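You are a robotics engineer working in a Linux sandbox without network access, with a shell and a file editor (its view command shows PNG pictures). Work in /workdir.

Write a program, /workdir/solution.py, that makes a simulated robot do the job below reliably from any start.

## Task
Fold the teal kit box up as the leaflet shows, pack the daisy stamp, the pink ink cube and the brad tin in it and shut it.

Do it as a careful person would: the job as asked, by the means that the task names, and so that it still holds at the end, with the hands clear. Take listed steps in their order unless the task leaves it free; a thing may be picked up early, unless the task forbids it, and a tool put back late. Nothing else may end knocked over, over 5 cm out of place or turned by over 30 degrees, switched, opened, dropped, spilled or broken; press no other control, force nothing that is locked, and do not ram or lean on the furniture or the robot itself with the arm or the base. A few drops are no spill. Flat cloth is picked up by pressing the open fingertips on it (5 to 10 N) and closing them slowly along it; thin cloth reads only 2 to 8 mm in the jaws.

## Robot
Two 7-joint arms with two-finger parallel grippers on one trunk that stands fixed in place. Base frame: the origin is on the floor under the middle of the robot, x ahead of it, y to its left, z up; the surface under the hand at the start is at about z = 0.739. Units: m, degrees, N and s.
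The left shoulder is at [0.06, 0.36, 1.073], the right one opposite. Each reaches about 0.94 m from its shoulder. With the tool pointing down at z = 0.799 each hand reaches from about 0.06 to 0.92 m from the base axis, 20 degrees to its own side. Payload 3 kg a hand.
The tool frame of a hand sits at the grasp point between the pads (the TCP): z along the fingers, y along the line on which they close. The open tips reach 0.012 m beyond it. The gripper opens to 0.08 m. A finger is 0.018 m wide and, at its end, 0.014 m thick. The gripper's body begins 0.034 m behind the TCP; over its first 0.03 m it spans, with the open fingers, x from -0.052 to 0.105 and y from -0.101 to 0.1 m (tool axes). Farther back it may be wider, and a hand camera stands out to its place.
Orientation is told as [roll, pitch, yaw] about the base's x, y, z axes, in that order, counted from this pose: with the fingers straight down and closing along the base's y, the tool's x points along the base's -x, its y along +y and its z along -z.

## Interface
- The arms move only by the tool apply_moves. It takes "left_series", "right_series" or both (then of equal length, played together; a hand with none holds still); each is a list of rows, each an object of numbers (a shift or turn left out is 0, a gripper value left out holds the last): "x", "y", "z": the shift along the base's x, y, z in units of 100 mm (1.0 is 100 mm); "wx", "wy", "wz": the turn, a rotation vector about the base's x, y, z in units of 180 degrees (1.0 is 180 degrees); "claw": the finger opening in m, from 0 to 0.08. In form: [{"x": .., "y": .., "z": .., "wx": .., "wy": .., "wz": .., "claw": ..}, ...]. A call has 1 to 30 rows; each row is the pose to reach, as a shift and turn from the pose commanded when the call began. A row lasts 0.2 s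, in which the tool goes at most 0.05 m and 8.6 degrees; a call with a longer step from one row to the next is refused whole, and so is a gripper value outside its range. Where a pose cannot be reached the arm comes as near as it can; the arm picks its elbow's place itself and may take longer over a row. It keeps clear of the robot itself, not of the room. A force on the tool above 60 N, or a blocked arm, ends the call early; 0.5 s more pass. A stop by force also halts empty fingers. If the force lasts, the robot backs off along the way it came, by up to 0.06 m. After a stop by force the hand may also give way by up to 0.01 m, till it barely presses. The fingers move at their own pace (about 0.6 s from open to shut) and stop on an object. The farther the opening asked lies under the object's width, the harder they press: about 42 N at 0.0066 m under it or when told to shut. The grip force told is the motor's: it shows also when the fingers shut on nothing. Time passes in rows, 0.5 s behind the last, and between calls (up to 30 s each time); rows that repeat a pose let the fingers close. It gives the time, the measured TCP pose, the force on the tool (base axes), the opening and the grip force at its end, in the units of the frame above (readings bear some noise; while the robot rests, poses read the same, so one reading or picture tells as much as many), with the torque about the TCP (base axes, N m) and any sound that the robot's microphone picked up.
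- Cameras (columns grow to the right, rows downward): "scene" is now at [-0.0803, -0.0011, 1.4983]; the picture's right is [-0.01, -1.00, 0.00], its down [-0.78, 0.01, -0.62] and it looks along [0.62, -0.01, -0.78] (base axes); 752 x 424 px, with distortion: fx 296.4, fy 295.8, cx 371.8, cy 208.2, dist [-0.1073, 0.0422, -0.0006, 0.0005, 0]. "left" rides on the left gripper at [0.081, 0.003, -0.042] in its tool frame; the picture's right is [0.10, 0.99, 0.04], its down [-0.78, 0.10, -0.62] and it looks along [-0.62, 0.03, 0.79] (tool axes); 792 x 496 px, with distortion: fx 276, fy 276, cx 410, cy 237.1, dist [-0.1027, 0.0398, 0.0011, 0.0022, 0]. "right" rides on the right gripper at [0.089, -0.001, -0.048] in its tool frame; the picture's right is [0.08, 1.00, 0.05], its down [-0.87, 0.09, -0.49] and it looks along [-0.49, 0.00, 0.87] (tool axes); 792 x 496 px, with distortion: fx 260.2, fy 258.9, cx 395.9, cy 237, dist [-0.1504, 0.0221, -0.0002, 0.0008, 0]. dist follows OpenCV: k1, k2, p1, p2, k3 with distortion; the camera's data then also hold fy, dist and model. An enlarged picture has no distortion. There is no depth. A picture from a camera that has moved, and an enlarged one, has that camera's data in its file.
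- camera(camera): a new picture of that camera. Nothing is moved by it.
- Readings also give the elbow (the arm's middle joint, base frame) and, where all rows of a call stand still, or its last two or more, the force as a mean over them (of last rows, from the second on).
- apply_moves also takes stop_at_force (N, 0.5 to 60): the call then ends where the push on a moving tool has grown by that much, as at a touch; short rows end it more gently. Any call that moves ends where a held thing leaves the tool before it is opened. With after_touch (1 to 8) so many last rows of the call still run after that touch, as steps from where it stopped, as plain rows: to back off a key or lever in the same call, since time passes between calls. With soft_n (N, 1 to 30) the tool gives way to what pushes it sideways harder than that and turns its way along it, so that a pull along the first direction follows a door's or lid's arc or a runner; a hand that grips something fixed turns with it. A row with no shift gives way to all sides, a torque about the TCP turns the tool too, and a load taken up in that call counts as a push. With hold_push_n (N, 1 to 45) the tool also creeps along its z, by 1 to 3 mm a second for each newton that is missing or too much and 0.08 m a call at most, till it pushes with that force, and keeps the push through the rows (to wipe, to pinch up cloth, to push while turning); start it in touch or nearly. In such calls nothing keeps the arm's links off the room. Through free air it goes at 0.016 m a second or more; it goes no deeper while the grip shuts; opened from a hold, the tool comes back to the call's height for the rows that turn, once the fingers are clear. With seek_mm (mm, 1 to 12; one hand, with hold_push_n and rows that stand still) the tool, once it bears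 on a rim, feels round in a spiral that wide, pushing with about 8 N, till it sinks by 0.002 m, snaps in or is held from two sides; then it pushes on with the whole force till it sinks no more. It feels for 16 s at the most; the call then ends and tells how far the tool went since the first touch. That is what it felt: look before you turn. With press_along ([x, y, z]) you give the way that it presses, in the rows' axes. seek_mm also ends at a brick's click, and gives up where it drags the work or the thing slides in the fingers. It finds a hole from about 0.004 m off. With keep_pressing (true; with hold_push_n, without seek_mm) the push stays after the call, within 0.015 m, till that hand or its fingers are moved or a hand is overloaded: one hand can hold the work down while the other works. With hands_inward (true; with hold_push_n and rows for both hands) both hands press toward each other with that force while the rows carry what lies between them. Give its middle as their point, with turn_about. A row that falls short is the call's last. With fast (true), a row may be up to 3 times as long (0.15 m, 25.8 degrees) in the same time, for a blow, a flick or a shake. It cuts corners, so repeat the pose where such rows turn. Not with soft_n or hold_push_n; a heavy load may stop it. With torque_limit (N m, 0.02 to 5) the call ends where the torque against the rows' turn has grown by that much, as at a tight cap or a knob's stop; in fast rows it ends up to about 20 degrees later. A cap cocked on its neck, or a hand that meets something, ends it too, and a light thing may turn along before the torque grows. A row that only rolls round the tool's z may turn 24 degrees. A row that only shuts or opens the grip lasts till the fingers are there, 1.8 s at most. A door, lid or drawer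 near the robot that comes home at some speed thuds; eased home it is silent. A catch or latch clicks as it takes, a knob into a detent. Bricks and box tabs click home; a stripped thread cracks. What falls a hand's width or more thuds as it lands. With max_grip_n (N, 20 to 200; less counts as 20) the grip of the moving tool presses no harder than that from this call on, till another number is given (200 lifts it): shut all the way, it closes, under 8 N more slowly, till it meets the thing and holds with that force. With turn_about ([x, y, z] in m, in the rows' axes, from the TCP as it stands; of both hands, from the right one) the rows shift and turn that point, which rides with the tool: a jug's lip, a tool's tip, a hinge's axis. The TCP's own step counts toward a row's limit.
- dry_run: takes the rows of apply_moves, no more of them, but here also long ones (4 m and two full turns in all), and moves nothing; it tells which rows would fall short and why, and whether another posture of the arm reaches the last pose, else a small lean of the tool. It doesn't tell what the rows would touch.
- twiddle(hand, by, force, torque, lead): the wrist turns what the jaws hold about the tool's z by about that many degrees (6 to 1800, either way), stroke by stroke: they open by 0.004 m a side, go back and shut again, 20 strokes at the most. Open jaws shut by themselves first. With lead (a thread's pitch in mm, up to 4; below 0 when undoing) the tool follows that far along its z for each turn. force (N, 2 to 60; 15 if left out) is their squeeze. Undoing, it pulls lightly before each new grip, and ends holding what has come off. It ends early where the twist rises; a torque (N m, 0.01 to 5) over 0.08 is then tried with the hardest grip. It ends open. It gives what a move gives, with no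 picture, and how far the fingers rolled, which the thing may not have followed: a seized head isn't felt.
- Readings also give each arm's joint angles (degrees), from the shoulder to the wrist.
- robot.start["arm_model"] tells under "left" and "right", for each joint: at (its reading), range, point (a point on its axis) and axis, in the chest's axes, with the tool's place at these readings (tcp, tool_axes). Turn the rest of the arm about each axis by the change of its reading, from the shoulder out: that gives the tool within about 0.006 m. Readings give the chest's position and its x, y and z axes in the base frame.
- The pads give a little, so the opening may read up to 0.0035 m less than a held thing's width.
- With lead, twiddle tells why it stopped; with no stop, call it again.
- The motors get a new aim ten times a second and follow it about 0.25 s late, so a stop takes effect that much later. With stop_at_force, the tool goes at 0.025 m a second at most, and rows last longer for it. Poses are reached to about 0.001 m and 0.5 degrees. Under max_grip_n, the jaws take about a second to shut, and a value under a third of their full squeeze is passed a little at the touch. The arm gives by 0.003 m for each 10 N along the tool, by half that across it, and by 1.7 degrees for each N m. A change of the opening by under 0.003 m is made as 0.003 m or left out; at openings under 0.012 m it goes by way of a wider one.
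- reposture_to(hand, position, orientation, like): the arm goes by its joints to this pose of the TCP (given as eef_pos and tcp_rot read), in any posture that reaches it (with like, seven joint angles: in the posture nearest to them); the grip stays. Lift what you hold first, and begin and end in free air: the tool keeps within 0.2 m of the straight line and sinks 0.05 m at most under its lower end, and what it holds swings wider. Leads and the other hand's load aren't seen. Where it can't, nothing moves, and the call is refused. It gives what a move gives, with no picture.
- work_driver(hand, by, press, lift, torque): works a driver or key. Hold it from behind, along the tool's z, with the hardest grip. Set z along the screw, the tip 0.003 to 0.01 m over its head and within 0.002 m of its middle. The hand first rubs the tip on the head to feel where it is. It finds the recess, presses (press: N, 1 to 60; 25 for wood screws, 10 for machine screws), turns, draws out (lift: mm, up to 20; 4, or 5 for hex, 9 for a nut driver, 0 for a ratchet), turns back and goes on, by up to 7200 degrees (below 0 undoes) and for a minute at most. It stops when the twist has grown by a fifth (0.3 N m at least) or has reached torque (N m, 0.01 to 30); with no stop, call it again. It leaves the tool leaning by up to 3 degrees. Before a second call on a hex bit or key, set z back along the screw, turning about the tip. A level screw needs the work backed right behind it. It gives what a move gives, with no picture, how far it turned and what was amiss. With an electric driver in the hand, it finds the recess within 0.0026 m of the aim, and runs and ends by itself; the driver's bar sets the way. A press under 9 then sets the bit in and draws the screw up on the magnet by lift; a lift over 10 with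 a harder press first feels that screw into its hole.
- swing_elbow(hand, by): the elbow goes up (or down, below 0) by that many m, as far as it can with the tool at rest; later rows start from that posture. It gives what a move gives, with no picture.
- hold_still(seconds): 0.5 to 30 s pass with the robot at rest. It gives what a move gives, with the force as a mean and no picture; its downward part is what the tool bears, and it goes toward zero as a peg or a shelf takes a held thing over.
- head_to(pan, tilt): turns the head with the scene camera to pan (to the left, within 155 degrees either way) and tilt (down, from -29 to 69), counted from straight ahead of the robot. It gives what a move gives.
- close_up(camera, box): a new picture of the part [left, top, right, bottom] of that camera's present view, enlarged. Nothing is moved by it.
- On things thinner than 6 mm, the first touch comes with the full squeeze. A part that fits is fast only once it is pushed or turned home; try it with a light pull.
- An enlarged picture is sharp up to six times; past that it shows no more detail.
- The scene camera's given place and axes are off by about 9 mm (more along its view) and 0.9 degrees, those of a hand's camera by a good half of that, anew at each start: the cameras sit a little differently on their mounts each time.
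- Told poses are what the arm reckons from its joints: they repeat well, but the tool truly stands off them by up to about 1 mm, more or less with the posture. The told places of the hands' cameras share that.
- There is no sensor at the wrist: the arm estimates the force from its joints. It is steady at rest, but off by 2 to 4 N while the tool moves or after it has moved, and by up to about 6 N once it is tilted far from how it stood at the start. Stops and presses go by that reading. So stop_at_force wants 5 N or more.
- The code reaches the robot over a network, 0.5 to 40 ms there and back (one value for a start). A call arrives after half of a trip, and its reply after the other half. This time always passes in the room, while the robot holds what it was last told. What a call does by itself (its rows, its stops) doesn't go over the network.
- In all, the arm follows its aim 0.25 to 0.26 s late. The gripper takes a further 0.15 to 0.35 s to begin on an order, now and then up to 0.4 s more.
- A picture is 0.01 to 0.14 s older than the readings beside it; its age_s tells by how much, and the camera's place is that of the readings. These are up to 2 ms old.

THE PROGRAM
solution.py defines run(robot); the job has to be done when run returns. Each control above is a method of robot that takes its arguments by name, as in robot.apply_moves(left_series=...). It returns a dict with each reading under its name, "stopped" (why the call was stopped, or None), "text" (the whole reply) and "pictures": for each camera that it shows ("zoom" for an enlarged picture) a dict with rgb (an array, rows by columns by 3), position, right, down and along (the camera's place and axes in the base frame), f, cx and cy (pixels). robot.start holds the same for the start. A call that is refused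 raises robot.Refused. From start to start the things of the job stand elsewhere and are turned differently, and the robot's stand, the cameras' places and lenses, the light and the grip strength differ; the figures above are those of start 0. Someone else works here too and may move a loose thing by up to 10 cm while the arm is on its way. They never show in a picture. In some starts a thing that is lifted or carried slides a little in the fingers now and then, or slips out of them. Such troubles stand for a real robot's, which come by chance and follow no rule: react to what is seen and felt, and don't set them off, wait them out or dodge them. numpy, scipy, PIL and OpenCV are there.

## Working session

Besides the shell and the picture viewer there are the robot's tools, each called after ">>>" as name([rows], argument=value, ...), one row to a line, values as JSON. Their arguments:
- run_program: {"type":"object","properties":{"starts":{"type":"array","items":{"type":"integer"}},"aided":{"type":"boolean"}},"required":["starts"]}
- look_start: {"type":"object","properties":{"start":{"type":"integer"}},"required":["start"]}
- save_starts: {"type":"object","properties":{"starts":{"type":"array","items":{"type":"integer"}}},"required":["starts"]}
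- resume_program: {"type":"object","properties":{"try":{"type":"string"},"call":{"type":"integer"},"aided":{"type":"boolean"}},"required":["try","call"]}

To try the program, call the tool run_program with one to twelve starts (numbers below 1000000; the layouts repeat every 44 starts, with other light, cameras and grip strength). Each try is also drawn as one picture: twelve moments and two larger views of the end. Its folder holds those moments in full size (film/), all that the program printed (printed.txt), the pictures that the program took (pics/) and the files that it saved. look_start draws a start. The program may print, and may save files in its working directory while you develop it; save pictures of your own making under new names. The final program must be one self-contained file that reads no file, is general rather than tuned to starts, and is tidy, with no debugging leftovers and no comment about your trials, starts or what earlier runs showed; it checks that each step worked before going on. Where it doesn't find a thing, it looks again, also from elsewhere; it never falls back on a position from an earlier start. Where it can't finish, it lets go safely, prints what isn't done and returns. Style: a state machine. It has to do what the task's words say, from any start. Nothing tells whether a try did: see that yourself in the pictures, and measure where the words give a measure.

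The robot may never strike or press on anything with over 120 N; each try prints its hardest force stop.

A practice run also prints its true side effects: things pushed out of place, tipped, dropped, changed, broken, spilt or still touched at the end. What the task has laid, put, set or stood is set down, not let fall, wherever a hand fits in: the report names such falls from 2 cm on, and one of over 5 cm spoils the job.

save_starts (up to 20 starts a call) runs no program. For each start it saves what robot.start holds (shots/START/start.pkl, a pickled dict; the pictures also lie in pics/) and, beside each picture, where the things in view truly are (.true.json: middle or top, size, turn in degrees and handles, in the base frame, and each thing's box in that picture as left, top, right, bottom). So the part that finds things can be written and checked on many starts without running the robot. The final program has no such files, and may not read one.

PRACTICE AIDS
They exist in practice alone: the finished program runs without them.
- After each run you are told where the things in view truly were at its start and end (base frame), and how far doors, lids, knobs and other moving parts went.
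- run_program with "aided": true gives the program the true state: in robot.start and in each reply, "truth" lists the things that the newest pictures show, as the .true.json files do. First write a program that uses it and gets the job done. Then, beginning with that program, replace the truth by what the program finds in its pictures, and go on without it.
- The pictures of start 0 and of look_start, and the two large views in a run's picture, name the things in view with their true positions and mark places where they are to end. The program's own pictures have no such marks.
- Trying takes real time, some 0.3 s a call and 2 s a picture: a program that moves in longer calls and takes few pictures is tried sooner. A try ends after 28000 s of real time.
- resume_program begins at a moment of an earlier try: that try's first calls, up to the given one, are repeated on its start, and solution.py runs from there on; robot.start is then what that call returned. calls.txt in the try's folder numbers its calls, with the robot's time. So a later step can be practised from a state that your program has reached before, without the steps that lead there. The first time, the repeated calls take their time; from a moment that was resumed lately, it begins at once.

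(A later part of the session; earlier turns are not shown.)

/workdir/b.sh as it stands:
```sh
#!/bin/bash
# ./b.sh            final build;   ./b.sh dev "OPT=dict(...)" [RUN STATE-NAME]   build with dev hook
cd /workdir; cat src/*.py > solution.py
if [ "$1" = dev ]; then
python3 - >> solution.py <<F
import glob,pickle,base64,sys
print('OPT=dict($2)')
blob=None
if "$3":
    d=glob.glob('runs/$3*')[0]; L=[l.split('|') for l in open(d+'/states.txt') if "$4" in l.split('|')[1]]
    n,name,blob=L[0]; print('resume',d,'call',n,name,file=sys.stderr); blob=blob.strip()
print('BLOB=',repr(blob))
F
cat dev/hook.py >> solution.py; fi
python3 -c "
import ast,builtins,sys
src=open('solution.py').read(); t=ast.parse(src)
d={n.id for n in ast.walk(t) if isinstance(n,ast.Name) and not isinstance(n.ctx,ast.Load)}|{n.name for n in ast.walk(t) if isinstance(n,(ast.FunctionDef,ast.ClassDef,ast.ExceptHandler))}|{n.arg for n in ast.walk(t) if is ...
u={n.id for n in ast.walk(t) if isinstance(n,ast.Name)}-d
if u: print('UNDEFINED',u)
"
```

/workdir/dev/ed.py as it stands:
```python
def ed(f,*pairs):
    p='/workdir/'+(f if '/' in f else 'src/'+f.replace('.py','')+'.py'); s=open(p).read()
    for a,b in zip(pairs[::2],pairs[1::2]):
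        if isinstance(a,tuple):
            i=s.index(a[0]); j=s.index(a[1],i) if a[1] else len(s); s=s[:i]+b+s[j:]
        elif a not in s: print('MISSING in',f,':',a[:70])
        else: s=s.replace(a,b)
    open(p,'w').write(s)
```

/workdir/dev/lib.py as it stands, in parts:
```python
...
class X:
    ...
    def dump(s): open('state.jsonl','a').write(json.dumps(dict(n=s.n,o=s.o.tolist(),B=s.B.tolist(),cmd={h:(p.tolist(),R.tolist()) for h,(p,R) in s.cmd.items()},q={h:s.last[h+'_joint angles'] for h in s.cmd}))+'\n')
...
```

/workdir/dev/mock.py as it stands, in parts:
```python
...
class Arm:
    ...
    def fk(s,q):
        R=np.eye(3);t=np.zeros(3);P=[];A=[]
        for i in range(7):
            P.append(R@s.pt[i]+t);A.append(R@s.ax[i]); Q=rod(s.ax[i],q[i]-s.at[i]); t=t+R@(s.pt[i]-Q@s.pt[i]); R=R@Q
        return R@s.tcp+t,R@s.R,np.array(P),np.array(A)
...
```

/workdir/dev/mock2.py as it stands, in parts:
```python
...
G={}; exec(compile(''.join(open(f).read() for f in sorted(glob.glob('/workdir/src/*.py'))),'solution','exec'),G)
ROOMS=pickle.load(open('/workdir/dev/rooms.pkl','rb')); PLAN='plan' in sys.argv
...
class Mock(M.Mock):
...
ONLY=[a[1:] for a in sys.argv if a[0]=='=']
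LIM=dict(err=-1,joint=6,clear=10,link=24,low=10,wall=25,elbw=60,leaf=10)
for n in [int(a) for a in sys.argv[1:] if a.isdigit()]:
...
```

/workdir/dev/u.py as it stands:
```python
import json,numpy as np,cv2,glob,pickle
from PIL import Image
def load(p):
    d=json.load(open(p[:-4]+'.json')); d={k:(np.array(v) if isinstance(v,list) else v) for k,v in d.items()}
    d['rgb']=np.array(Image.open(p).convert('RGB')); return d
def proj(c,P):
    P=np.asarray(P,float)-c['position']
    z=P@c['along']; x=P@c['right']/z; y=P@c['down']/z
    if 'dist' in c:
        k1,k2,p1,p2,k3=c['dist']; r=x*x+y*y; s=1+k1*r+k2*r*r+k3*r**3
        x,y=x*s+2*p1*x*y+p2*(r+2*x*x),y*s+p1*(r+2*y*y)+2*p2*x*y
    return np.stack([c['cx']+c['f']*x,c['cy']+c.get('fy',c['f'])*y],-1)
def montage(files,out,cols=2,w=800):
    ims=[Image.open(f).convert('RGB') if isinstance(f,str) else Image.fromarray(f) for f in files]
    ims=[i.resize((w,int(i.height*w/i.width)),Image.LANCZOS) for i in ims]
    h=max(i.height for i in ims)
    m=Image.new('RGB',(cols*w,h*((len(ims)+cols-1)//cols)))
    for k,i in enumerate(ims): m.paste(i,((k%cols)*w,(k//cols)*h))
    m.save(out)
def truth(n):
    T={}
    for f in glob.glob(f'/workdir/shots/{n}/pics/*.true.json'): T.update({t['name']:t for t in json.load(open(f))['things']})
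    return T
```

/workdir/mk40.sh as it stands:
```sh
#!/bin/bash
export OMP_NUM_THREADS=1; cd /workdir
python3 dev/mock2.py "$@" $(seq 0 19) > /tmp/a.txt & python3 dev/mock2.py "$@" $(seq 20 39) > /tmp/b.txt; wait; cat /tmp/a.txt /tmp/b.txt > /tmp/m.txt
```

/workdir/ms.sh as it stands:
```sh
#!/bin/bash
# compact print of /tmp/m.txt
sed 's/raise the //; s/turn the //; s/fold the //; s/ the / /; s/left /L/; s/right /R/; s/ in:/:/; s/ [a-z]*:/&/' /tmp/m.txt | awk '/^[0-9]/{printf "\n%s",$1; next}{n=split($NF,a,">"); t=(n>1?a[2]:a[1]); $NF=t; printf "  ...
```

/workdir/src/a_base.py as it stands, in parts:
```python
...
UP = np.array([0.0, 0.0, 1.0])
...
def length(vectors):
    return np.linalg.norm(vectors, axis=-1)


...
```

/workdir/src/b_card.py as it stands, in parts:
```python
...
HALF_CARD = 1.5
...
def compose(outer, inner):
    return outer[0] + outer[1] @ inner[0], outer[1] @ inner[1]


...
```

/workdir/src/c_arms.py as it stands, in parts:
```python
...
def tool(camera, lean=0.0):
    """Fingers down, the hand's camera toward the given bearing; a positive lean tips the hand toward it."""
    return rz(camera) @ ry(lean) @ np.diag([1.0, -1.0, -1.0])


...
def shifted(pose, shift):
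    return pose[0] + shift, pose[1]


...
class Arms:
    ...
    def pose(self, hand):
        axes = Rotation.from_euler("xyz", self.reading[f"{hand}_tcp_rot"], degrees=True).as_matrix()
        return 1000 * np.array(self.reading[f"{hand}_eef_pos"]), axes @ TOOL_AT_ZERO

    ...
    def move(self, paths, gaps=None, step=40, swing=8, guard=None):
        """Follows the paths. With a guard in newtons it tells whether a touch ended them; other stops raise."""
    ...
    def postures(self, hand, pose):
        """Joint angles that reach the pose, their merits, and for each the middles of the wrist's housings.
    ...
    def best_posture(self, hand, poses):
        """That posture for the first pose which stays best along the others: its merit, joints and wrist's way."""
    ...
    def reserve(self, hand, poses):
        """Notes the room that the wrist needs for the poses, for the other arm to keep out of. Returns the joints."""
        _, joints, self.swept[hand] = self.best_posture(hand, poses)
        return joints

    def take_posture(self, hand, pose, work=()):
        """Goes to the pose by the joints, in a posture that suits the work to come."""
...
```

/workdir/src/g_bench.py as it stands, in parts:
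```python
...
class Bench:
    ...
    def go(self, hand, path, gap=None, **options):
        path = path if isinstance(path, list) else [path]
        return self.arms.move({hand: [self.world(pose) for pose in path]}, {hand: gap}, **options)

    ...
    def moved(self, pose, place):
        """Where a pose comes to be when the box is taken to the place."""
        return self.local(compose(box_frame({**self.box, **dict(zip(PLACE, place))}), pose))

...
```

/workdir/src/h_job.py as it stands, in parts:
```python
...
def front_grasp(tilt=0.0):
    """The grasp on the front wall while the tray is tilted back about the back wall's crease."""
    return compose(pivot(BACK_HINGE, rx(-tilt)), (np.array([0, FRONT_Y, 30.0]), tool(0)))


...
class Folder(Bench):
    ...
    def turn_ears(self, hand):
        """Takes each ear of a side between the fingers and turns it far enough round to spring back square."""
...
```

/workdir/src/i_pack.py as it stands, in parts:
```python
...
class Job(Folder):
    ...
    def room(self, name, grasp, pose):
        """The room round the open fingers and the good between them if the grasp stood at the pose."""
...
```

```bash
cd /workdir && export OMP_NUM_THREADS=1; cat > /tmp/t.py <<'F'
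import sys; sys.path.insert(0,'/workdir/dev'); sys.argv=sys.argv[:1]
from mock2 import *
import itertools
np.set_printoptions(suppress=True,precision=0,linewidth=200)
for n,pl in ((9,(436,-121,-105)),(28,(434,-196,-87))):
    m=Mock(n); m.room=ROOMS[n]; m.worst={}; job=G['Job'](m); job.box=dict(m.room['box']); job.box.update(zip(G['PLACE'],pl)); a=job.arms
    a.wall=(m.room['end'][0],m.room['end'][1]+30); job.box.update({'left side':80,'right side':80,'right back ear':88}); job.glance=lambda h:None
    bp=a.best_posture
    def best(h,poses):
        r=bp(h,poses)
        if h=='right':
            print(n,round(r[0]),r[1]); q=r[1]
            for k,((x,y),s) in enumerate(itertools.product(zip(poses,poses[1:]),(1/3,2/3,1))):
                J,me,_=a.postures(h,G['between'](x,y,s)); i=np.linalg.norm(J-q,axis=1).argmin(); q=J[i]
                if s==1 or k<3: print('  ',q,round(me[i]),'best',J[me.argmax()],round(me.max()))
        return r
    a.best_posture=best; job.turn_ears('right'); print(m.worst['joint'])
F
python3 /tmp/t.py; for r in 052_start19 049_start21 049_start33 054_start517375; do n=$(grep "== turn the right" runs/$r/log.txt | head -1 | cut -c2-4); awk -v n=$n '$1>=n+5&&$1<=n+6' runs/$r/joints.txt | sed 's/\.[0-9]*//g' | cut -d']' -f2-; done
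```

```text
9 4 [-102.   46.  109.  158.  -50.   47. -115.]
   [-101.   41.  106.  165.  -55.   37. -109.] 6 best [-106.   33.  113.  166.  -44.   31. -117.] 8
   [ -93.   30.   98.  170.  -62.   23. -100.] 4 best [ -93.   30.   98.  170.  -62.   23. -100.] 4
   [-71.  30.  76. 168. -88.  19. -76.] 6 best [-71.  30.  76. 168. -88.  19. -76.] 6
   [-42.  36.  58. 154. -85.  26.   4.] 19 best [-40.  35.  57. 154. -84.  24.   4.] 20
   [-39.  32.  53. 151. -73.  27.  66.] 19 best [-42.  35.  56. 150. -75.  29.  67.] 20
   [-95.  48. 112. 157. -54.  60.  45.] 11 best [-106.   35.  123.  159.  -40.   49.   35.] 15
(3, 'rJ4 turn_ears:1251>approach:906')
28 1 [-121.   49.  111.  158.  -45.   54. -153.]
   [-121.   45.  107.  165.  -50.   46. -150.] 5 best [-129.   34.  117.  167.  -34.   38. -161.] 7
   [-117.   39.   99.  170.  -56.   35. -145.] 1 best [-121.   31.  106.  171.  -46.   29. -152.] 3
   [-102.   28.   83.  172.  -68.   21. -135.] 2 best [-61.  34.  79. 155. 120. -28.  68.] 4
   [-55.  26.  53. 161. -78.  16. -35.] 10 best [-64.  34.  61. 160. -84.  24. -33.] 14
   [-43.  24.  45. 155. -66.  18.  30.] 15 best [-59.  34.  58. 153. -77.  29.  36.] 20
   [-112.   46.  114.  157.  -50.   58.   11.] 12 best [-121.   35.  123.  159.  -39.   50.    2.] 15
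(1, 'rJ4 turn_ears:1251>approach:906')
 [-113, 39, 120, 159, -34, 46, -143] [-117, 36, 123, 159, -29, 44, -146]
 [-80, 13, 94, 170, -24, 9, -142] 
 [-131, 41, 120, 158, -33, 52, -171] [-135, 37, 124, 159, -27, 50, -175]
 [-89, 18, 82, 163, -27, 19, -171] 
 [17, -22, -18, 161, 5, 39, -181] [17, -22, -18, 161, 5, 39, -182]
 [30, -3, -7, 172, 55, 10, -209] 
 [-125, 54, 111, 157, -46, 61, -162] [-127, 51, 112, 157, -43, 59, -164]
 [-115, 17, 101, 172, -29, 16, -173] 
```

```bash
cd /workdir && export OMP_NUM_THREADS=1; cat > /tmp/e.py <<'F'
from ed import ed
ed('a_base','''    """A step did not go as planned; it may be tried again."""
''','''    """A step did not go as planned; it may be tried again."""


class OutOfReach(Setback):
    """An arm stopped short of a pose without having touched anything."""
''')
ed('c_arms',
'''        if "other arm" in reply["text"]:''','''        if "other arm" in reply["text"] or "robot's body" in reply["text"]:''',
'''            elif guard and "reach" not in why:
                return True
''','''            elif "reach" in why:
                raise OutOfReach(why)
            elif guard:
                return True
''',
"np.minimum(room, 20) + 3 * np.minimum(room, 0) - awkward / 3","np.minimum(room, 20) - 2.5 * (12 - room).clip(0) - awkward / 3",
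'''    def best_posture(self, hand, poses):''','''    def best_posture(self, hand, poses, within=np.inf):''',
'''        joints, ways = choices, [housings]
''','''        merit -= (length(choices - self.reading[f"{hand}_joint angles"]) - within).clip(0)
        joints, ways = choices, [housings]
''',
"    def reserve(self, hand, poses):","    def reserve(self, hand, poses, within=np.inf):",
"self.best_posture(hand, poses)\n        return joints","self.best_posture(hand, poses, within)\n        return joints",
'''    def take_posture(self, hand, pose, work=()):
        """Goes to the pose by the joints, in a posture that suits the work to come."""
        like = self.reserve(hand, [pose, *work])
''','''    def take_posture(self, hand, pose, work=(), within=np.inf):
        """Goes to the pose by the joints, turning them within a limit, to a posture that suits the work to come."""
        like = self.reserve(hand, [pose, *work], within)
''')
ed('g_bench',
'''        self.go(hand, pose, gap)

''','''        try:
            self.go(hand, pose, gap)
        except OutOfReach:
            self.arms.take_posture(hand, poses[0], poses[1:], within=80)

''',
'''        except Setback:
            if min(self.arms.pose(hand)[0][2] for hand in paths) < self.box["z"] + 130:''','''        except OutOfReach:
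            if min(self.arms.pose(hand)[0][2] for hand in paths) < self.box["z"] + 105:''',
'''            self.arms.move({hand: shifted(self.arms.pose(hand), 25 * (UP - axes[:, 2]))}, step=8)
''','''            with contextlib.suppress(OutOfReach):
                self.arms.move({hand: shifted(self.arms.pose(hand), 25 * (UP - axes[:, 2]))}, step=8)
''')
ed('a_base','import itertools\n','import contextlib\nimport itertools\n')
ed('h_job','''            return compose((np.array([s * 86.5, e * 68.2, HALF_CARD]), axes),
                           (np.array([0, e * 44, 40 + up]), tool(90 - 90 * s - 90 * s * e)))''',
'''            fingers = tool(90 - 90 * s - 90 * s * e, np.interp(angle, [20, 70], [10, 0]) * (e < 0))
            return compose((np.array([s * 86.5, e * 68.2, HALF_CARD]), axes), (np.array([0, e * 44, 40 + up]), fingers))''')
F
cd dev && PYTHONPATH=. python3 /tmp/e.py && cd .. ; python3 /tmp/t.py; grep -h "blocked\|short by" runs/04[79]*/trace.txt runs/05*/trace.txt | grep -o "(row [0-9]*: [^;]*\|blocked ([^)]*\|blocked;" | sed 's/row [0-9]*//' | sort | uniq -c
```

```text
      1 (: joint 5, 6 at its end (1 is at the shoulder)
     44 (: the arm would meet the other arm
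     59 (: the arm would meet the robot's body
      7 blocked (arm near the other arm
      2 blocked (forearm on something outside
      4 blocked;Traceback (most recent call last):
  File "/tmp/t.py", line 17, in <module>
    a.best_posture=best; job.turn_ears('right'); print(m.worst['joint'])
                         ~~~~~~~~~~~~~^^^^^^^^^
  File "solution", line 1258, in turn_ears
  File "solution", line 987, in hold
  File "solution", line 913, in approach
  File "solution", line 434, in take_posture
  File "solution", line 429, in reserve
TypeError: best() takes 2 positional arguments but 3 were given
```

```bash
cd /workdir && export OMP_NUM_THREADS=1; sed -i 's/def best(h,poses):/def best(h,poses,*w):/; s/if s==1 or k<3/if k==2/' /tmp/t.py; python3 /tmp/t.py; sed -i 's/joint=6,/joint=8,/' dev/mock2.py; (./mk40.sh; touch /tmp/done) > /dev/null 2>&1 & sleep 5; cd /workdir; d=runs/054_start676758; grep -A9 "== pack the pink" $d/log.txt | cut -c1-120 | head -12
```

```text
9 -10 [-101.   54.  108.  158.  -45.   58. -118.]
   [-75.  40.  76. 167. -71.  28. -95.] -10 best [-76.  43.  76. 167. -73.  31. -94.] -10
(6, 'rJ4 turn_ears:1263>approach:915')
28 -10 [-117.   58.  109.  157.  -45.   71. -150.]
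   [-101.   49.   82.  167.  -67.   47. -136.] -10 best [-101.   49.   82.  167.  -67.   47. -136.] -10
(7, 'rJ4 turn_ears:1263>approach:915')
#465 846s == pack the pink ink cube
477   pink ink cube (494,46,754) 162.0 t0 rel (-6,9,-70)
#478 SETBACK the pink ink cube slipped out of the fingers ['pack:1498', 'set_down:1486']
#488 survey (476,-107,-180) err(-0.3,-1.5,-0.1)
#488 882s == pack the pink ink cube
#515 survey (476,-107,-180) err(-0.3,-1.5,-0.1)
#515 926s == pack the brad tin
#543 survey (476,-108,-180) err(-0.3,-1.5,-0.1)
#543 968s == shut the lid
#570 survey (476,-107,-180) err(-0.1,-1.0,-0.1) BW=87/87 LID=103/93 FL=90/86
#572 END 1027s RS=89 LS=89 RFE=90 LFE=90 RBE=90 LBE=90 FW=89 WT=88 IW=91 BW=87 LID=93 RW=88 LW=88 FL=86
```

```bash
cd /workdir; for i in $(seq 1 57); do [ -f /tmp/done ] && break; sleep 10; done; ls /tmp/done; ./ms.sh | sed 's/|flap: leaf[^|]*//' | grep '|'
```

```text
/tmp/done
9 |Rside: joint 4 rJ3 crease:1225 |Rside: link 9 l7/l5 crease:1237
17 |Lside: joint 5 lJ3 crease:1234
19 |Lside: joint 6 rJ4 slide_bla:1083 |lift front edge: joint 1 rJ1 drag_to:1124 
21 |Lside: joint 5 rJ4 slide_bla:1088 |Rears: joint 7 rJ4 turn_ears:1267 
23 |lift front edge: joint 7 rJ4 drag_to:1123
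32 |flap: link 15 l6/l5 crease:1234
33 |Rears: joint 7 rJ4 approach:915 |lift front edge: joint 7 rJ4 drag_to:1122
37 |Lside: err -71 slide_bla:1088 |Lside: joint 0 rJ5 slide_bla:1087
```

```bash
cd /workdir; export OMP_NUM_THREADS=1; rm /tmp/done; python3 dev/mock2.py v "=right side" 9 | grep "crease\|hold\|catch" | cut -c12-130 | head -9; python3 dev/mock2.py v "=left side" 37 | grep "slide\|steer" | grep -v "view_all\|rise" | cut -c12-160 | head -12
```

```text
1223>approach:913 r[ 417 -312  948][-120   34  123  159  -38   48   51]
1223>approach:915 r[ 389 -257  820][-93  -6 118 164  25  13  14]
244>crease:1225 r[ 389 -257  744][-127  -24  159  153   72    8  -22]
244>crease:1226 r[ 384 -278  820][-96  -3 115 167  16  11  17]
:987>approach:913 l[436 -29 948][-31  28  76 130 -28  41 -41]
:987>approach:915 l[436 -84 826][ -3  41  49 121 -43  31 -30]
ase:1227>hold:988 l[436 -84 751][  4  49  39 117 -50  25 -26]
ase:1227>hold:989 l[436 -84 751][  4  49  39 117 -50  25 -26]
31>catch_edg:1186 r[ 389 -256  748][-126  -23  159  154   69    8  -20]
1083>approach:913 l[423  70 946][-58  31  94 141 -36  46 -52]
1083>approach:915 l[423  15 812][-17  37  53 134 -49  30 -40]
1083>approach:913 r[ 406 -213  946][-101   37  116  159  -43   44  -11]
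1083>approach:915 r[ 340 -158  812][-20   8  44 165 -36   3  -4]
43>slide_bla:1086 l[423  15 751][ -8  43  42 130 -58  26 -35] r[ 340 -158  751][ 34  23 -13 155 -69 -10  27]
43>slide_bla:1086 l[423  15 742][ -7  44  41 129 -59  25 -34] r[ 340 -158  742][ 41  26 -19 155 -67 -13  26]
a:1087>steer:1099 l[473 -99 742][  4  56  43 106 -52  37 -38] r[ 389 -272  742][ 19  29 -21 148 -94 -15  31]
a:1087>steer:1099 l[ 379 -128  742][ 19  47  33 116 -53  25  17] r[ 432 -313  742][  22   39  -28  129 -123  -28   20]
a:1087>steer:1099 l[386 -43 742][ 14  39  28 128 -56  17  27] r[ 470 -216  742][  29   44  -21  113 -139  -32   42]
a:1087>steer:1099 l[403  27 742][  7  35  25 135 -59  12  23] r[ 487 -147  742][  24   47   -3  100 -164  -33   72]
e left side: joint 0 rJ5 raise_sid:1243>slide_bla:1087>steer:1099
```

```bash
cd /workdir; export OMP_NUM_THREADS=1; cat > dev/t21.py <<'F'
import sys; sys.path.insert(0,'/workdir/dev'); sys.argv=sys.argv[:1]
import mock as M, numpy as np, glob, re, pickle
np.set_printoptions(suppress=True,precision=2,linewidth=200)
m=M.Mock(0); D=[]
for d in sorted(glob.glob('/workdir/runs/05[234]*')):
    tr={l.split()[0]:l for l in open(d+'/trace.txt') if l[0].isdigit() and '|' in l}
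    L=[(l.split()[0],[np.array(eval(x)) for x in re.findall(r'\[.*?\]',l)]) for l in open(d+'/joints.txt')]
    for (n,a),(k,b) in zip(L,L[1:]):
        if len(a)==3 and len(b)==2 and 'short' not in tr[k] and 'stopped' not in tr[k]:
            i=int(np.linalg.norm(a[1]-a[2])<np.linalg.norm(a[0]-a[2])); h=('left','right')[i]
            p,q=m.arm[h].fk(np.radians(a[i]))[0],m.arm[h].fk(np.radians(b[i]))[0]
            if p[2]-q[2]>.06 and np.linalg.norm(q-m.arm[('right','left')[i]].fk(np.radians(b[1-i]))[0])>.28: D.append((h,np.radians(a[i]),np.radians(b[i])))
pickle.dump(D,open('/tmp/pairs.pkl','wb')); print(len(D))
# null vector at the middle, regress
X=[];Q=[];N=[]
for h,a,b in D:
    p,R,P,A=m.arm[h].fk((a+b)/2); J=np.r_[np.cross(A,p-P).T,A.T]; n=np.linalg.svd(J)[2][-1]; n*=np.sign(n[2]); N.append(n); X.append(b-a); Q.append((a+b)/2)
X,Q,N=map(np.array,(X,Q,N)); r=np.degrees((N*X).sum(1)); print('plain null motion',np.percentile(r,[0,5,25,50,75,95,100]))
T=np.array([(0,0,0,90,0,73,-45)])*np.pi/180
for nm,F in (('w',(N*X)[:,1:]),('w+mid',np.c_[(N*X)[:,1:],(N*(Q-T)).sum(1)]),('w+rest',np.c_[(N*X)[:,1:],(N*Q).sum(1),N]),('w+each',np.c_[(N*X)[:,1:],N*(Q-T)])):
    y=-(N*X)[:,0]; c=np.linalg.lstsq(F,y,rcond=None)[0]; print(nm,c,np.degrees(np.percentile(F@c-y,[0,5,50,95,100])))
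for i in np.argsort(-np.abs(r))[:6]: print(D[i][0],np.degrees(D[i][1]).round(),np.degrees(D[i][2]).round(),round(r[i]))
F
python3 dev/t21.py
```

```text
788
plain null motion [-34.58  -5.66  -2.33  -1.06   0.15   3.86  37.49]
w [ 0.55 -0.04 -1.25  0.11  0.31  1.26] [-15.62  -3.77  -0.36   1.46  15.45]
w+mid [ 0.49 -0.03 -1.37  0.13  0.35  1.24  0.01] [-15.61  -3.72  -0.4    1.5   15.76]
w+rest [-0.36 -0.57 -0.89  0.64  0.61 -0.31  0.   -0.37  0.   -0.25 -1.61 -0.02 -0.2  -0.05] [-8.12 -1.84  0.03  1.55  4.67]
w+each [ 0.13 -0.13 -1.77  0.36  0.58  0.73 -0.11 -0.12  0.14 -1.13  0.06  0.22 -0.  ] [-11.25  -4.23  -0.2    1.6   11.23]
right [-126.   54.  111.  157.  -46.   62. -162.] [-116.   17.  102.  173.  -29.   17. -173.] 37
right [-111.   52.  110.  158.  -48.   56. -144.] [ -90.   64.   79.  161.  -87.   53. -118.] -35
right [-107.   52.  112.  157.  -48.   56. -133.] [ -79.   16.   88.  168.  -33.   12. -138.] 28
right [ 61. -30. -49. 160. -32.  46.  50.] [ 81.  10. -50. 159.  27.  16.  16.] 21
right [ 56. -31. -52. 156. -33.  49.  42.] [ 78.   8. -58. 158.  23.  19.  10.] 19
right [ -94.   46.  112.  158.  -49.   47. -104.] [ -45.    9.   74.  169.  -36.    1. -100.] 19
```

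```bash
cd /workdir; export OMP_NUM_THREADS=1; cat > /tmp/t.py <<'F'
import sys; sys.path.insert(0,'/workdir/dev'); sys.argv=sys.argv[:1]
from mock2 import *
import cv2
for n in (9,19,21,22,23,28,33,37):
    t=truth(n); r=ROOMS[n]; L=t.get('kit box leaflet')
    print(n,'front',np.round(r['front']),'leaf',np.round(r['leaflet']),L and (np.round(np.array(L['centre'])*1000),round(np.array(L['centre'])*1000@G['heading'](r['leaflet'][0])),L['size'],L['yaw']))
im=[cv2.imread(glob.glob(f'/workdir/shots/{n}/pics/*scene.png')[0])[:330,100:700] for n in (9,22,28,33)]
cv2.imwrite('/tmp/v.png',np.vstack([np.hstack(im[:2]),np.hstack(im[2:])]))
F
python3 /tmp/t.py
```

```text
9 front [ 174. -233.] leaf [354. 769.] None
19 front [ 185. -205.] leaf [365. 746.] None
21 front [ 175. -244.] leaf [355. 775.] None
22 front [ 176. -231.] leaf [356. 786.] None
23 front [ 178. -256.] leaf [358. 772.] None
28 front [ 175. -226.] leaf [355. 781.] None
33 front [ 177. -247.] leaf [357. 768.] None
37 front [ 176. -200.] leaf [356. 934.] None
```

View /tmp/v.png

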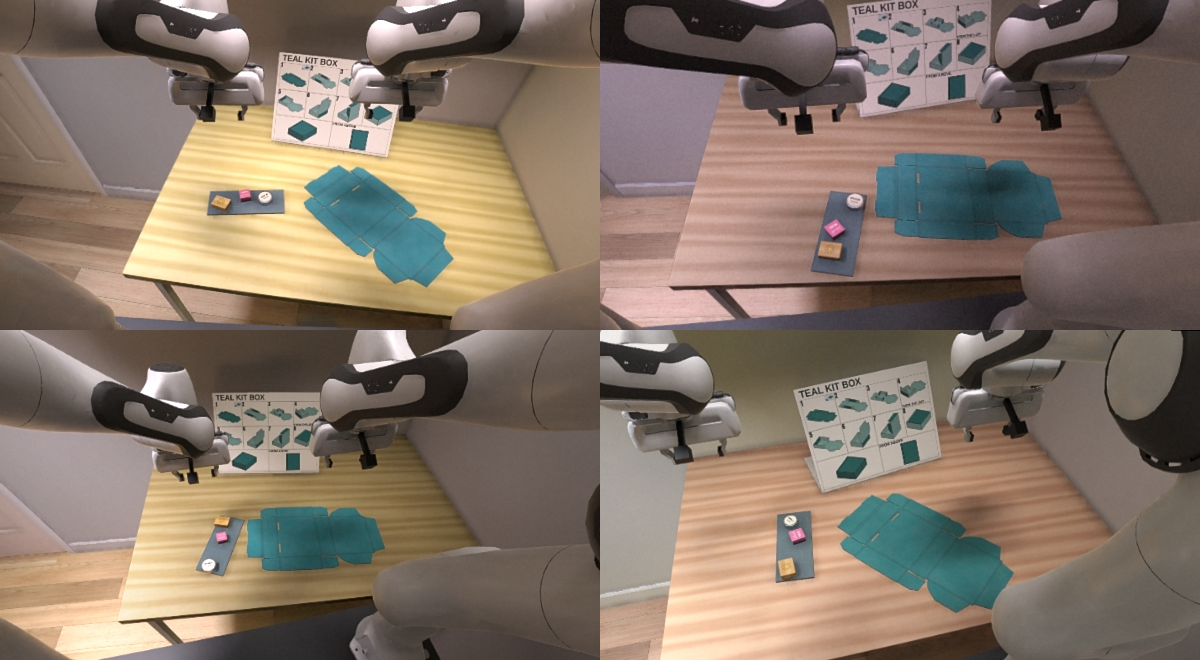

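```bash
cd /workdir; export OMP_NUM_THREADS=1; cat > /tmp/e.py <<'F'
from ed import ed
ed('c_arms',"np.minimum(room, 20) - 2.5 * (12 - room).clip(0) - awkward / 3","np.minimum(room, 20) - 3 * (4 - room).clip(0) - awkward / 3")
ed('h_job',"(s * 74, -118)","(s * 137, -76)")
F
cd dev && PYTHONPATH=. python3 /tmp/e.py && cd .. ; python3 dev/mock2.py =side =ears =lift 9 19 21 22 > /tmp/a.txt & python3 dev/mock2.py =side =ears =lift 23 28 33 37 > /tmp/b.txt; wait; cat /tmp/a.txt /tmp/b.txt > /tmp/m.txt; grep "^[0-9]" /tmp/m.txt | cut -d' ' -f1-3 | tr '\n' ' '; ./ms.sh
```

```text
19 (430,-105,-80) (460,-135,-180) 21 (430,-195,-80) (505,-195,-175) 22 (445,-255,-80) (535,-255,-165)r748 23 (430,-300,-80) (430,-315,-80)r741 28 (430,-270,-80) (505,-240,-150) 33 (430,-240,-80) (370,-75,-175) 37 (460,-60,-95) (460,-90,-175) 
19 |Lside: joint 6 rJ4 slide_bla:1083 |Lside: link 22 l6/l5 slide_bla:1087 |lift front edge: joint 1 rJ1 drag_to:1124
21 |Lside: joint 5 rJ4 slide_bla:1088 |Rears: joint 4 rJ4 turn_ears:1267
22 |Lside: joint 7 rJ4 slide_bla:1083 |Rears: joint 7 rJ4 rise:939
23 |Rears: joint 5 rJ4 rise:939 |lift front edge: joint 7 rJ4 drag_to:1123
28 |Lside: joint 7 rJ4 slide_bla:1083 |Rears: joint 5 rJ4 rise:939
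33 |Rears: joint 5 rJ4 rise:939 |lift front edge: joint 6 rJ4 drag_to:1124
37 |Lside: err -78 slide_bla:1088 |Lside: joint 0 rJ5 slide_bla:1087
```

```bash
cd /workdir; export OMP_NUM_THREADS=1; cat > /tmp/e.py <<'F'
from ed import ed
ed('h_job',"(s * 137, -76)","(s * 74, -118)",
"[front_grasp(), self.moved(front_grasp(), places[-1])]","self.carried(front_grasp(), places)")
ed('g_bench',"[pose, self.moved(pose, places[-1])]","self.carried(pose, places)",
"[self.moved(grasp, places[-1])]","self.carried(grasp, places)",
'''    def steer(self''','''    def carried(self, pose, places):
        """A few of the poses that it passes when the box is taken along the places."""
        return [self.moved(pose, places[i]) for i in np.linspace(0, len(places) - 1, 5).astype(int)]

    def steer(self''')
F
cd dev && PYTHONPATH=. python3 /tmp/e.py && cd .. ; python3 dev/mock2.py =side =ears =lift 9 19 21 22 > /tmp/a.txt & python3 dev/mock2.py =side =ears =lift 23 28 33 37 > /tmp/b.txt; wait; cat /tmp/a.txt /tmp/b.txt > /tmp/m.txt; ./ms.sh
```

```text
9 |Rside: joint 7 rJ4 crease:1230 |Rears: joint 6 rJ4 approach:915
19 |Lside: joint 6 rJ4 slide_bla:1083 |lift front edge: joint 5 rJ4 drag_to:1126
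21 |Lside: joint 5 rJ4 slide_bla:1088 |Rears: joint 7 rJ4 turn_ears:1271 |lift front edge: joint 1 rJ4 drag_to:1126
22 |Lside: joint 7 rJ4 slide_bla:1083 |Rears: joint 7 rJ4 rise:939
23 |Rears: joint 7 rJ4 turn_ears:1275
28 |Rears: joint 7 rJ4 rise:939
33 |Rears: joint 6 rJ4 approach:915 |lift front edge: joint 7 rJ4 drag_to:1126
```

```bash
cd /workdir && ./b.sh dev "cheat=0"; python3 -c "
import random; random.seed(6)
print([n+44*random.randint(10,20000) for n in (9,19,21,22,28,33,37,10,11,31,32,36)])"
```

```text
[827737, 116619, 699753, 377630, 53532, 1089, 210357, 845998, 678447, 538459, 460932, 32024]
```

>>> run_program(starts=[827737,116619,699753,377630,53532,1089,210357,845998,678447,538459,460932,32024], aided=true)

```text
start 827737: the program ran to its end; ended at 1020 s after 559 calls; force stops 0; side effects: none; picture: runs/055_start827737/film.png
truly, at the start (base frame, m): teal kit box middle [0.539, -0.224, 0.734], turned 132.0 degrees; daisy stamp middle [0.525, 0.204, 0.748], turned 70.0 degrees; teal kit box inside top [0.538, -0.225, 0.735], turned 132.0 degrees; pink ink cube middle [0.56, 0.135, 0.749], turned 106.0 degrees; brad tin middle [0.55, 0.072, 0.748], turned -51.0 degrees; kit goods board middle [0.545, 0.131, 0.735], turned 4.0 degrees; teal kit box back wall middle [0.467, -0.288, 0.734], turned to -0.0 degrees (shut 90.0, open 0.0); teal kit box left back ear middle [0.542, -0.371, 0.734], turned to 0.0 degrees (shut 90.0, open 0.0); teal kit box right front ear middle [0.537, -0.076, 0.734], turned to -0.0 degrees (shut 90.0, open 0.0); teal kit box left side middle [0.613, -0.307, 0.734], turned to -0.0 degrees (shut 90.0, open 0.0); teal kit box lid middle [0.4, -0.349, 0.734], turned to 0.0 degrees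 (shut 90.0, open 0.0); teal kit box left lid wing middle [0.464, -0.426, 0.734], turned to 0.0 degrees (shut 90.0, open 0.0); teal kit box right back ear middle [0.394, -0.205, 0.734], turned to 0.0 degrees (shut 90.0, open 0.0); teal kit box front wall middle [0.611, -0.16, 0.734], turned to -0.0 degrees (shut 90.0, open 0.0); teal kit box right side middle [0.465, -0.141, 0.734], turned to 0.0 degrees (shut 90.0, open 0.0); teal kit box left front ear middle [0.686, -0.242, 0.734], turned to -0.0 degrees (shut 90.0, open 0.0)
truly, at the end (base frame, m): teal kit box middle [0.477, -0.092, 0.734], turned -180.0 degrees; teal kit box back wall middle [0.477, -0.165, 0.759], turned to 87.5 degrees (shut 90.0, open 0.0); teal kit box lid middle [0.477, -0.099, 0.782], turned to 93.3 degrees (shut 90.0, open 0.0); kit goods board middle [0.545, 0.131, 0.735], turned 4.0 degrees; teal kit box left lid wing middle [0.559, -0.096, 0.764], turned to 89.2 degrees (shut 90.0, open 0.0); teal kit box right lid wing middle [0.394, -0.097, 0.764], turned to 87.9 degrees (shut 90.0, open 0.0); teal kit box left side middle [0.564, -0.092, 0.759], turned to 89.4 degrees (shut 90.0, open 0.0); teal kit box right side middle [0.39, -0.092, 0.759], turned to 89.4 degrees (shut 90.0, open 0.0)
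truly, parts that move: teal kit box back wall turns from 90 (shut) to 0 (open) degrees: -0 at the start, -1.7 to 90.5 on the way, 87.5 at the end; teal kit box left back ear turns from 90 (shut) to 0 (open) degrees: 0 at the start, -4.3 to 146.9 on the way, 89.4 at the end; teal kit box right front ear turns from 90 (shut) to 0 (open) degrees: -0 at the start, -4.9 to 145.7 on the way, 89.6 at the end; teal kit box left side turns from 90 (shut) to 0 (open) degrees: -0 at the start, -0 to 136.6 on the way, 89.4 at the end; teal kit box lid turns from 90 (shut) to 0 (open) degrees: 0 at the start, -0.6 to 93.3 on the way, 93.3 at the end; teal kit box left lid wing turns from 90 (shut) to 0 (open) degrees: 0 at the start, 0 to 151.3 on the way, 89.2 at the end; teal kit box right back ear turns from 90 (shut) to 0 (open) degrees: 0 at the start, -4.9 to 146.9 on the way, 89.4 at the end; teal kit box front wall turns from 90 (shut) to 0 (open) degrees: -0 at the start, -0 to 90.6 on the way, 89.4 at the end
The box is folded, packed and shut.

start 116619: the program ran to its end; ended at 1023 s after 564 calls; force stops 0; side effects: none; picture: runs/055_start116619/film.png
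truly, at the start (base frame, m): teal kit box middle [0.412, -0.114, 0.749], turned -124.0 degrees; daisy stamp middle [0.454, 0.125, 0.764], turned 22.0 degrees; teal kit box inside top [0.413, -0.114, 0.751], turned -124.0 degrees; pink ink cube middle [0.373, 0.157, 0.763], turned -26.0 degrees; brad tin middle [0.311, 0.155, 0.762], turned -52.0 degrees; teal kit box lid flap middle [0.639, -0.266, 0.749], turned to 0.0 degrees (shut 90.0, open 0.0); teal kit box lid middle [0.567, -0.218, 0.749], turned to 0.0 degrees (shut 90.0, open 0.0); teal kit box right lid wing middle [0.514, -0.303, 0.749], turned to 0.0 degrees (shut 90.0, open 0.0); teal kit box left lid wing middle [0.626, -0.136, 0.749], turned to 0.0 degrees (shut 90.0, open 0.0); teal kit box back wall middle [0.492, -0.167, 0.749], turned to -0.0 degrees (shut 90.0, open 0.0); kit goods board middle [0.372, 0.147, 0.751], turned -99.0 degrees; teal kit box right back ear middle [0.429, -0.259, 0.749], turned to 0.0 degrees (shut 90.0, open 0.0); teal kit box left back ear middle [0.553, -0.075, 0.749], turned to 0.0 degrees (shut 90.0, open 0.0); teal kit box left front ear middle [0.393, 0.033, 0.749], turned to -0.0 degrees (shut 90.0, open 0.0); teal kit box left side middle [0.474, -0.021, 0.749], turned to -0.0 degrees (shut 90.0, open 0.0); teal kit box right side middle [0.35, -0.206, 0.749], turned to 0.0 degrees (shut 90.0, open 0.0)
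truly, at the end (base frame, m): teal kit box middle [0.474, -0.076, 0.749], turned 180.0 degrees; teal kit box back wall middle [0.474, -0.148, 0.774], turned to 87.5 degrees (shut 90.0, open 0.0); kit goods board middle [0.372, 0.147, 0.751], turned -99.0 degrees; teal kit box lid middle [0.474, -0.083, 0.797], turned to 93.3 degrees (shut 90.0, open 0.0)
truly, parts that move: teal kit box lid flap turns from 90 (shut) to 0 (open) degrees: 0 at the start, 0 to 103.7 on the way, 86.3 at the end; teal kit box lid turns from 90 (shut) to 0 (open) degrees: 0 at the start, -0.3 to 93.3 on the way, 93.3 at the end; teal kit box right lid wing turns from 90 (shut) to 0 (open) degrees: 0 at the start, 0 to 150.3 on the way, 88.3 at the end; teal kit box left lid wing turns from 90 (shut) to 0 (open) degrees: 0 at the start, 0 to 151.7 on the way, 88.9 at the end; teal kit box back wall turns from 90 (shut) to 0 (open) degrees: -0 at the start, -1.4 to 90.5 on the way, 87.5 at the end; teal kit box right back ear turns from 90 (shut) to 0 (open) degrees: 0 at the start, -2.7 to 148.1 on the way, 89.4 at the end; teal kit box left back ear turns from 90 (shut) to 0 (open) degrees: 0 at the start, -3.9 to 146.9 on the way, 89.4 at the end; teal kit box left front ear turns from 90 (shut) to 0 (open) degrees: -0 at the start, -3.9 to 148 on the way, 89.6 at the end
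The box is folded, packed and shut.

start 699753: the program ran to its end; ended at 1058 s after 586 calls; force stops 0; side effects: none; picture: runs/055_start699753/film.png
truly, at the start (base frame, m): teal kit box middle [0.561, -0.183, 0.749], turned 88.0 degrees; daisy stamp middle [0.457, 0.049, 0.763], turned 155.0 degrees; teal kit box inside top [0.559, -0.182, 0.75], turned 88.0 degrees; pink ink cube middle [0.487, 0.179, 0.763], turned -38.0 degrees; brad tin middle [0.467, 0.103, 0.763], turned -8.0 degrees; teal kit box left back ear middle [0.46, -0.289, 0.749], turned to 0.0 degrees (shut 90.0, open 0.0); teal kit box left side middle [0.556, -0.294, 0.749], turned to -0.0 degrees (shut 90.0, open 0.0); teal kit box back wall middle [0.464, -0.178, 0.749], turned to -0.0 degrees (shut 90.0, open 0.0); teal kit box left lid wing middle [0.366, -0.275, 0.749], turned to 0.0 degrees (shut 90.0, open 0.0); teal kit box lid middle [0.374, -0.174, 0.749], turned to 0.0 degrees (shut 90.0, open 0.0); kit goods board middle [0.468, 0.12, 0.75], turned 176.0 degrees; teal kit box left front ear middle [0.653, -0.298, 0.749], turned to -0.0 degrees (shut 90.0, open 0.0); teal kit box right back ear middle [0.47, -0.068, 0.749], turned to 0.0 degrees (shut 90.0, open 0.0); teal kit box lid flap middle [0.287, -0.171, 0.749], turned to 0.0 degrees (shut 90.0, open 0.0); teal kit box front wall middle [0.657, -0.187, 0.749], turned to -0.0 degrees (shut 90.0, open 0.0); teal kit box right lid wing middle [0.375, -0.074, 0.749], turned to 0.0 degrees (shut 90.0, open 0.0)
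truly, at the end (base frame, m): teal kit box middle [0.477, -0.122, 0.749], turned -180.0 degrees; teal kit box back wall middle [0.477, -0.195, 0.773], turned to 87.5 degrees (shut 90.0, open 0.0); teal kit box lid middle [0.477, -0.129, 0.796], turned to 93.5 degrees (shut 90.0, open 0.0); teal kit box left lid wing middle [0.56, -0.126, 0.778], turned to 88.1 degrees (shut 90.0, open 0.0); teal kit box right lid wing middle [0.395, -0.127, 0.778], turned to 88.9 degrees (shut 90.0, open 0.0); teal kit box left side middle [0.564, -0.122, 0.773], turned to 89.4 degrees (shut 90.0, open 0.0); teal kit box right side middle [0.39, -0.123, 0.773], turned to 89.4 degrees (shut 90.0, open 0.0); kit goods board middle [0.468, 0.12, 0.75], turned 176.0 degrees
truly, parts that move: teal kit box left back ear turns from 90 (shut) to 0 (open) degrees: 0 at the start, -1.8 to 148.5 on the way, 89.5 at the end; teal kit box left side turns from 90 (shut) to 0 (open) degrees: -0 at the start, -0 to 134.7 on the way, 89.4 at the end; teal kit box back wall turns from 90 (shut) to 0 (open) degrees: -0 at the start, -0.6 to 90.5 on the way, 87.5 at the end; teal kit box left lid wing turns from 90 (shut) to 0 (open) degrees: 0 at the start, 0 to 148.8 on the way, 88.1 at the end; teal kit box lid turns from 90 (shut) to 0 (open) degrees: 0 at the start, -0.2 to 93.5 on the way, 93.5 at the end; teal kit box left front ear turns from 90 (shut) to 0 (open) degrees: -0 at the start, -0.9 to 146.2 on the way, 89.6 at the end; teal kit box right back ear turns from 90 (shut) to 0 (open) degrees: 0 at the start, -8.1 to 144.9 on the way, 89.4 at the end; teal kit box lid flap turns from 90 (shut) to 0 (open) degrees: 0 at the start, 0 to 104.4 on the way, 86.1 at the end
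Setback in the state act: a pose was out of reach
The box is folded, packed and shut.

start 377630: the program ran to its end; ended at 782 s after 559 calls; force stops 3, the hardest at 66 N; side effects: none; picture: runs/055_start377630/film.png
truly, at the start (base frame, m): teal kit box middle [0.445, -0.274, 0.742], turned 172.0 degrees; daisy stamp middle [0.298, 0.026, 0.756], turned -104.0 degrees; teal kit box inside top [0.445, -0.276, 0.743], turned 172.0 degrees; pink ink cube middle [0.353, 0.013, 0.755], turned 123.0 degrees; brad tin middle [0.43, -0.041, 0.755], turned -111.0 degrees; teal kit box lid middle [0.418, -0.459, 0.742], turned to 0.0 degrees (shut 90.0, open 0.0); teal kit box left lid wing middle [0.517, -0.477, 0.742], turned to 0.0 degrees (shut 90.0, open 0.0); teal kit box inner wall middle [0.467, -0.124, 0.742], turned to -0.0 degrees (shut 90.0, open 0.0); teal kit box lid flap middle [0.405, -0.545, 0.742], turned to 0.0 degrees (shut 90.0, open 0.0); teal kit box back wall middle [0.431, -0.369, 0.742], turned to -0.0 degrees (shut 90.0, open 0.0); teal kit box left back ear middle [0.541, -0.385, 0.742], turned to 0.0 degrees (shut 90.0, open 0.0); teal kit box wall top middle [0.463, -0.151, 0.742], turned to -0.0 degrees (shut 90.0, open 0.0); teal kit box left front ear middle [0.569, -0.194, 0.742], turned to -0.0 degrees (shut 90.0, open 0.0); teal kit box right lid wing middle [0.318, -0.448, 0.742], turned to 0.0 degrees (shut 90.0, open 0.0); kit goods board middle [0.358, 0.0, 0.743], turned 76.0 degrees; teal kit box front wall middle [0.459, -0.179, 0.742], turned to -0.0 degrees (shut 90.0, open 0.0)
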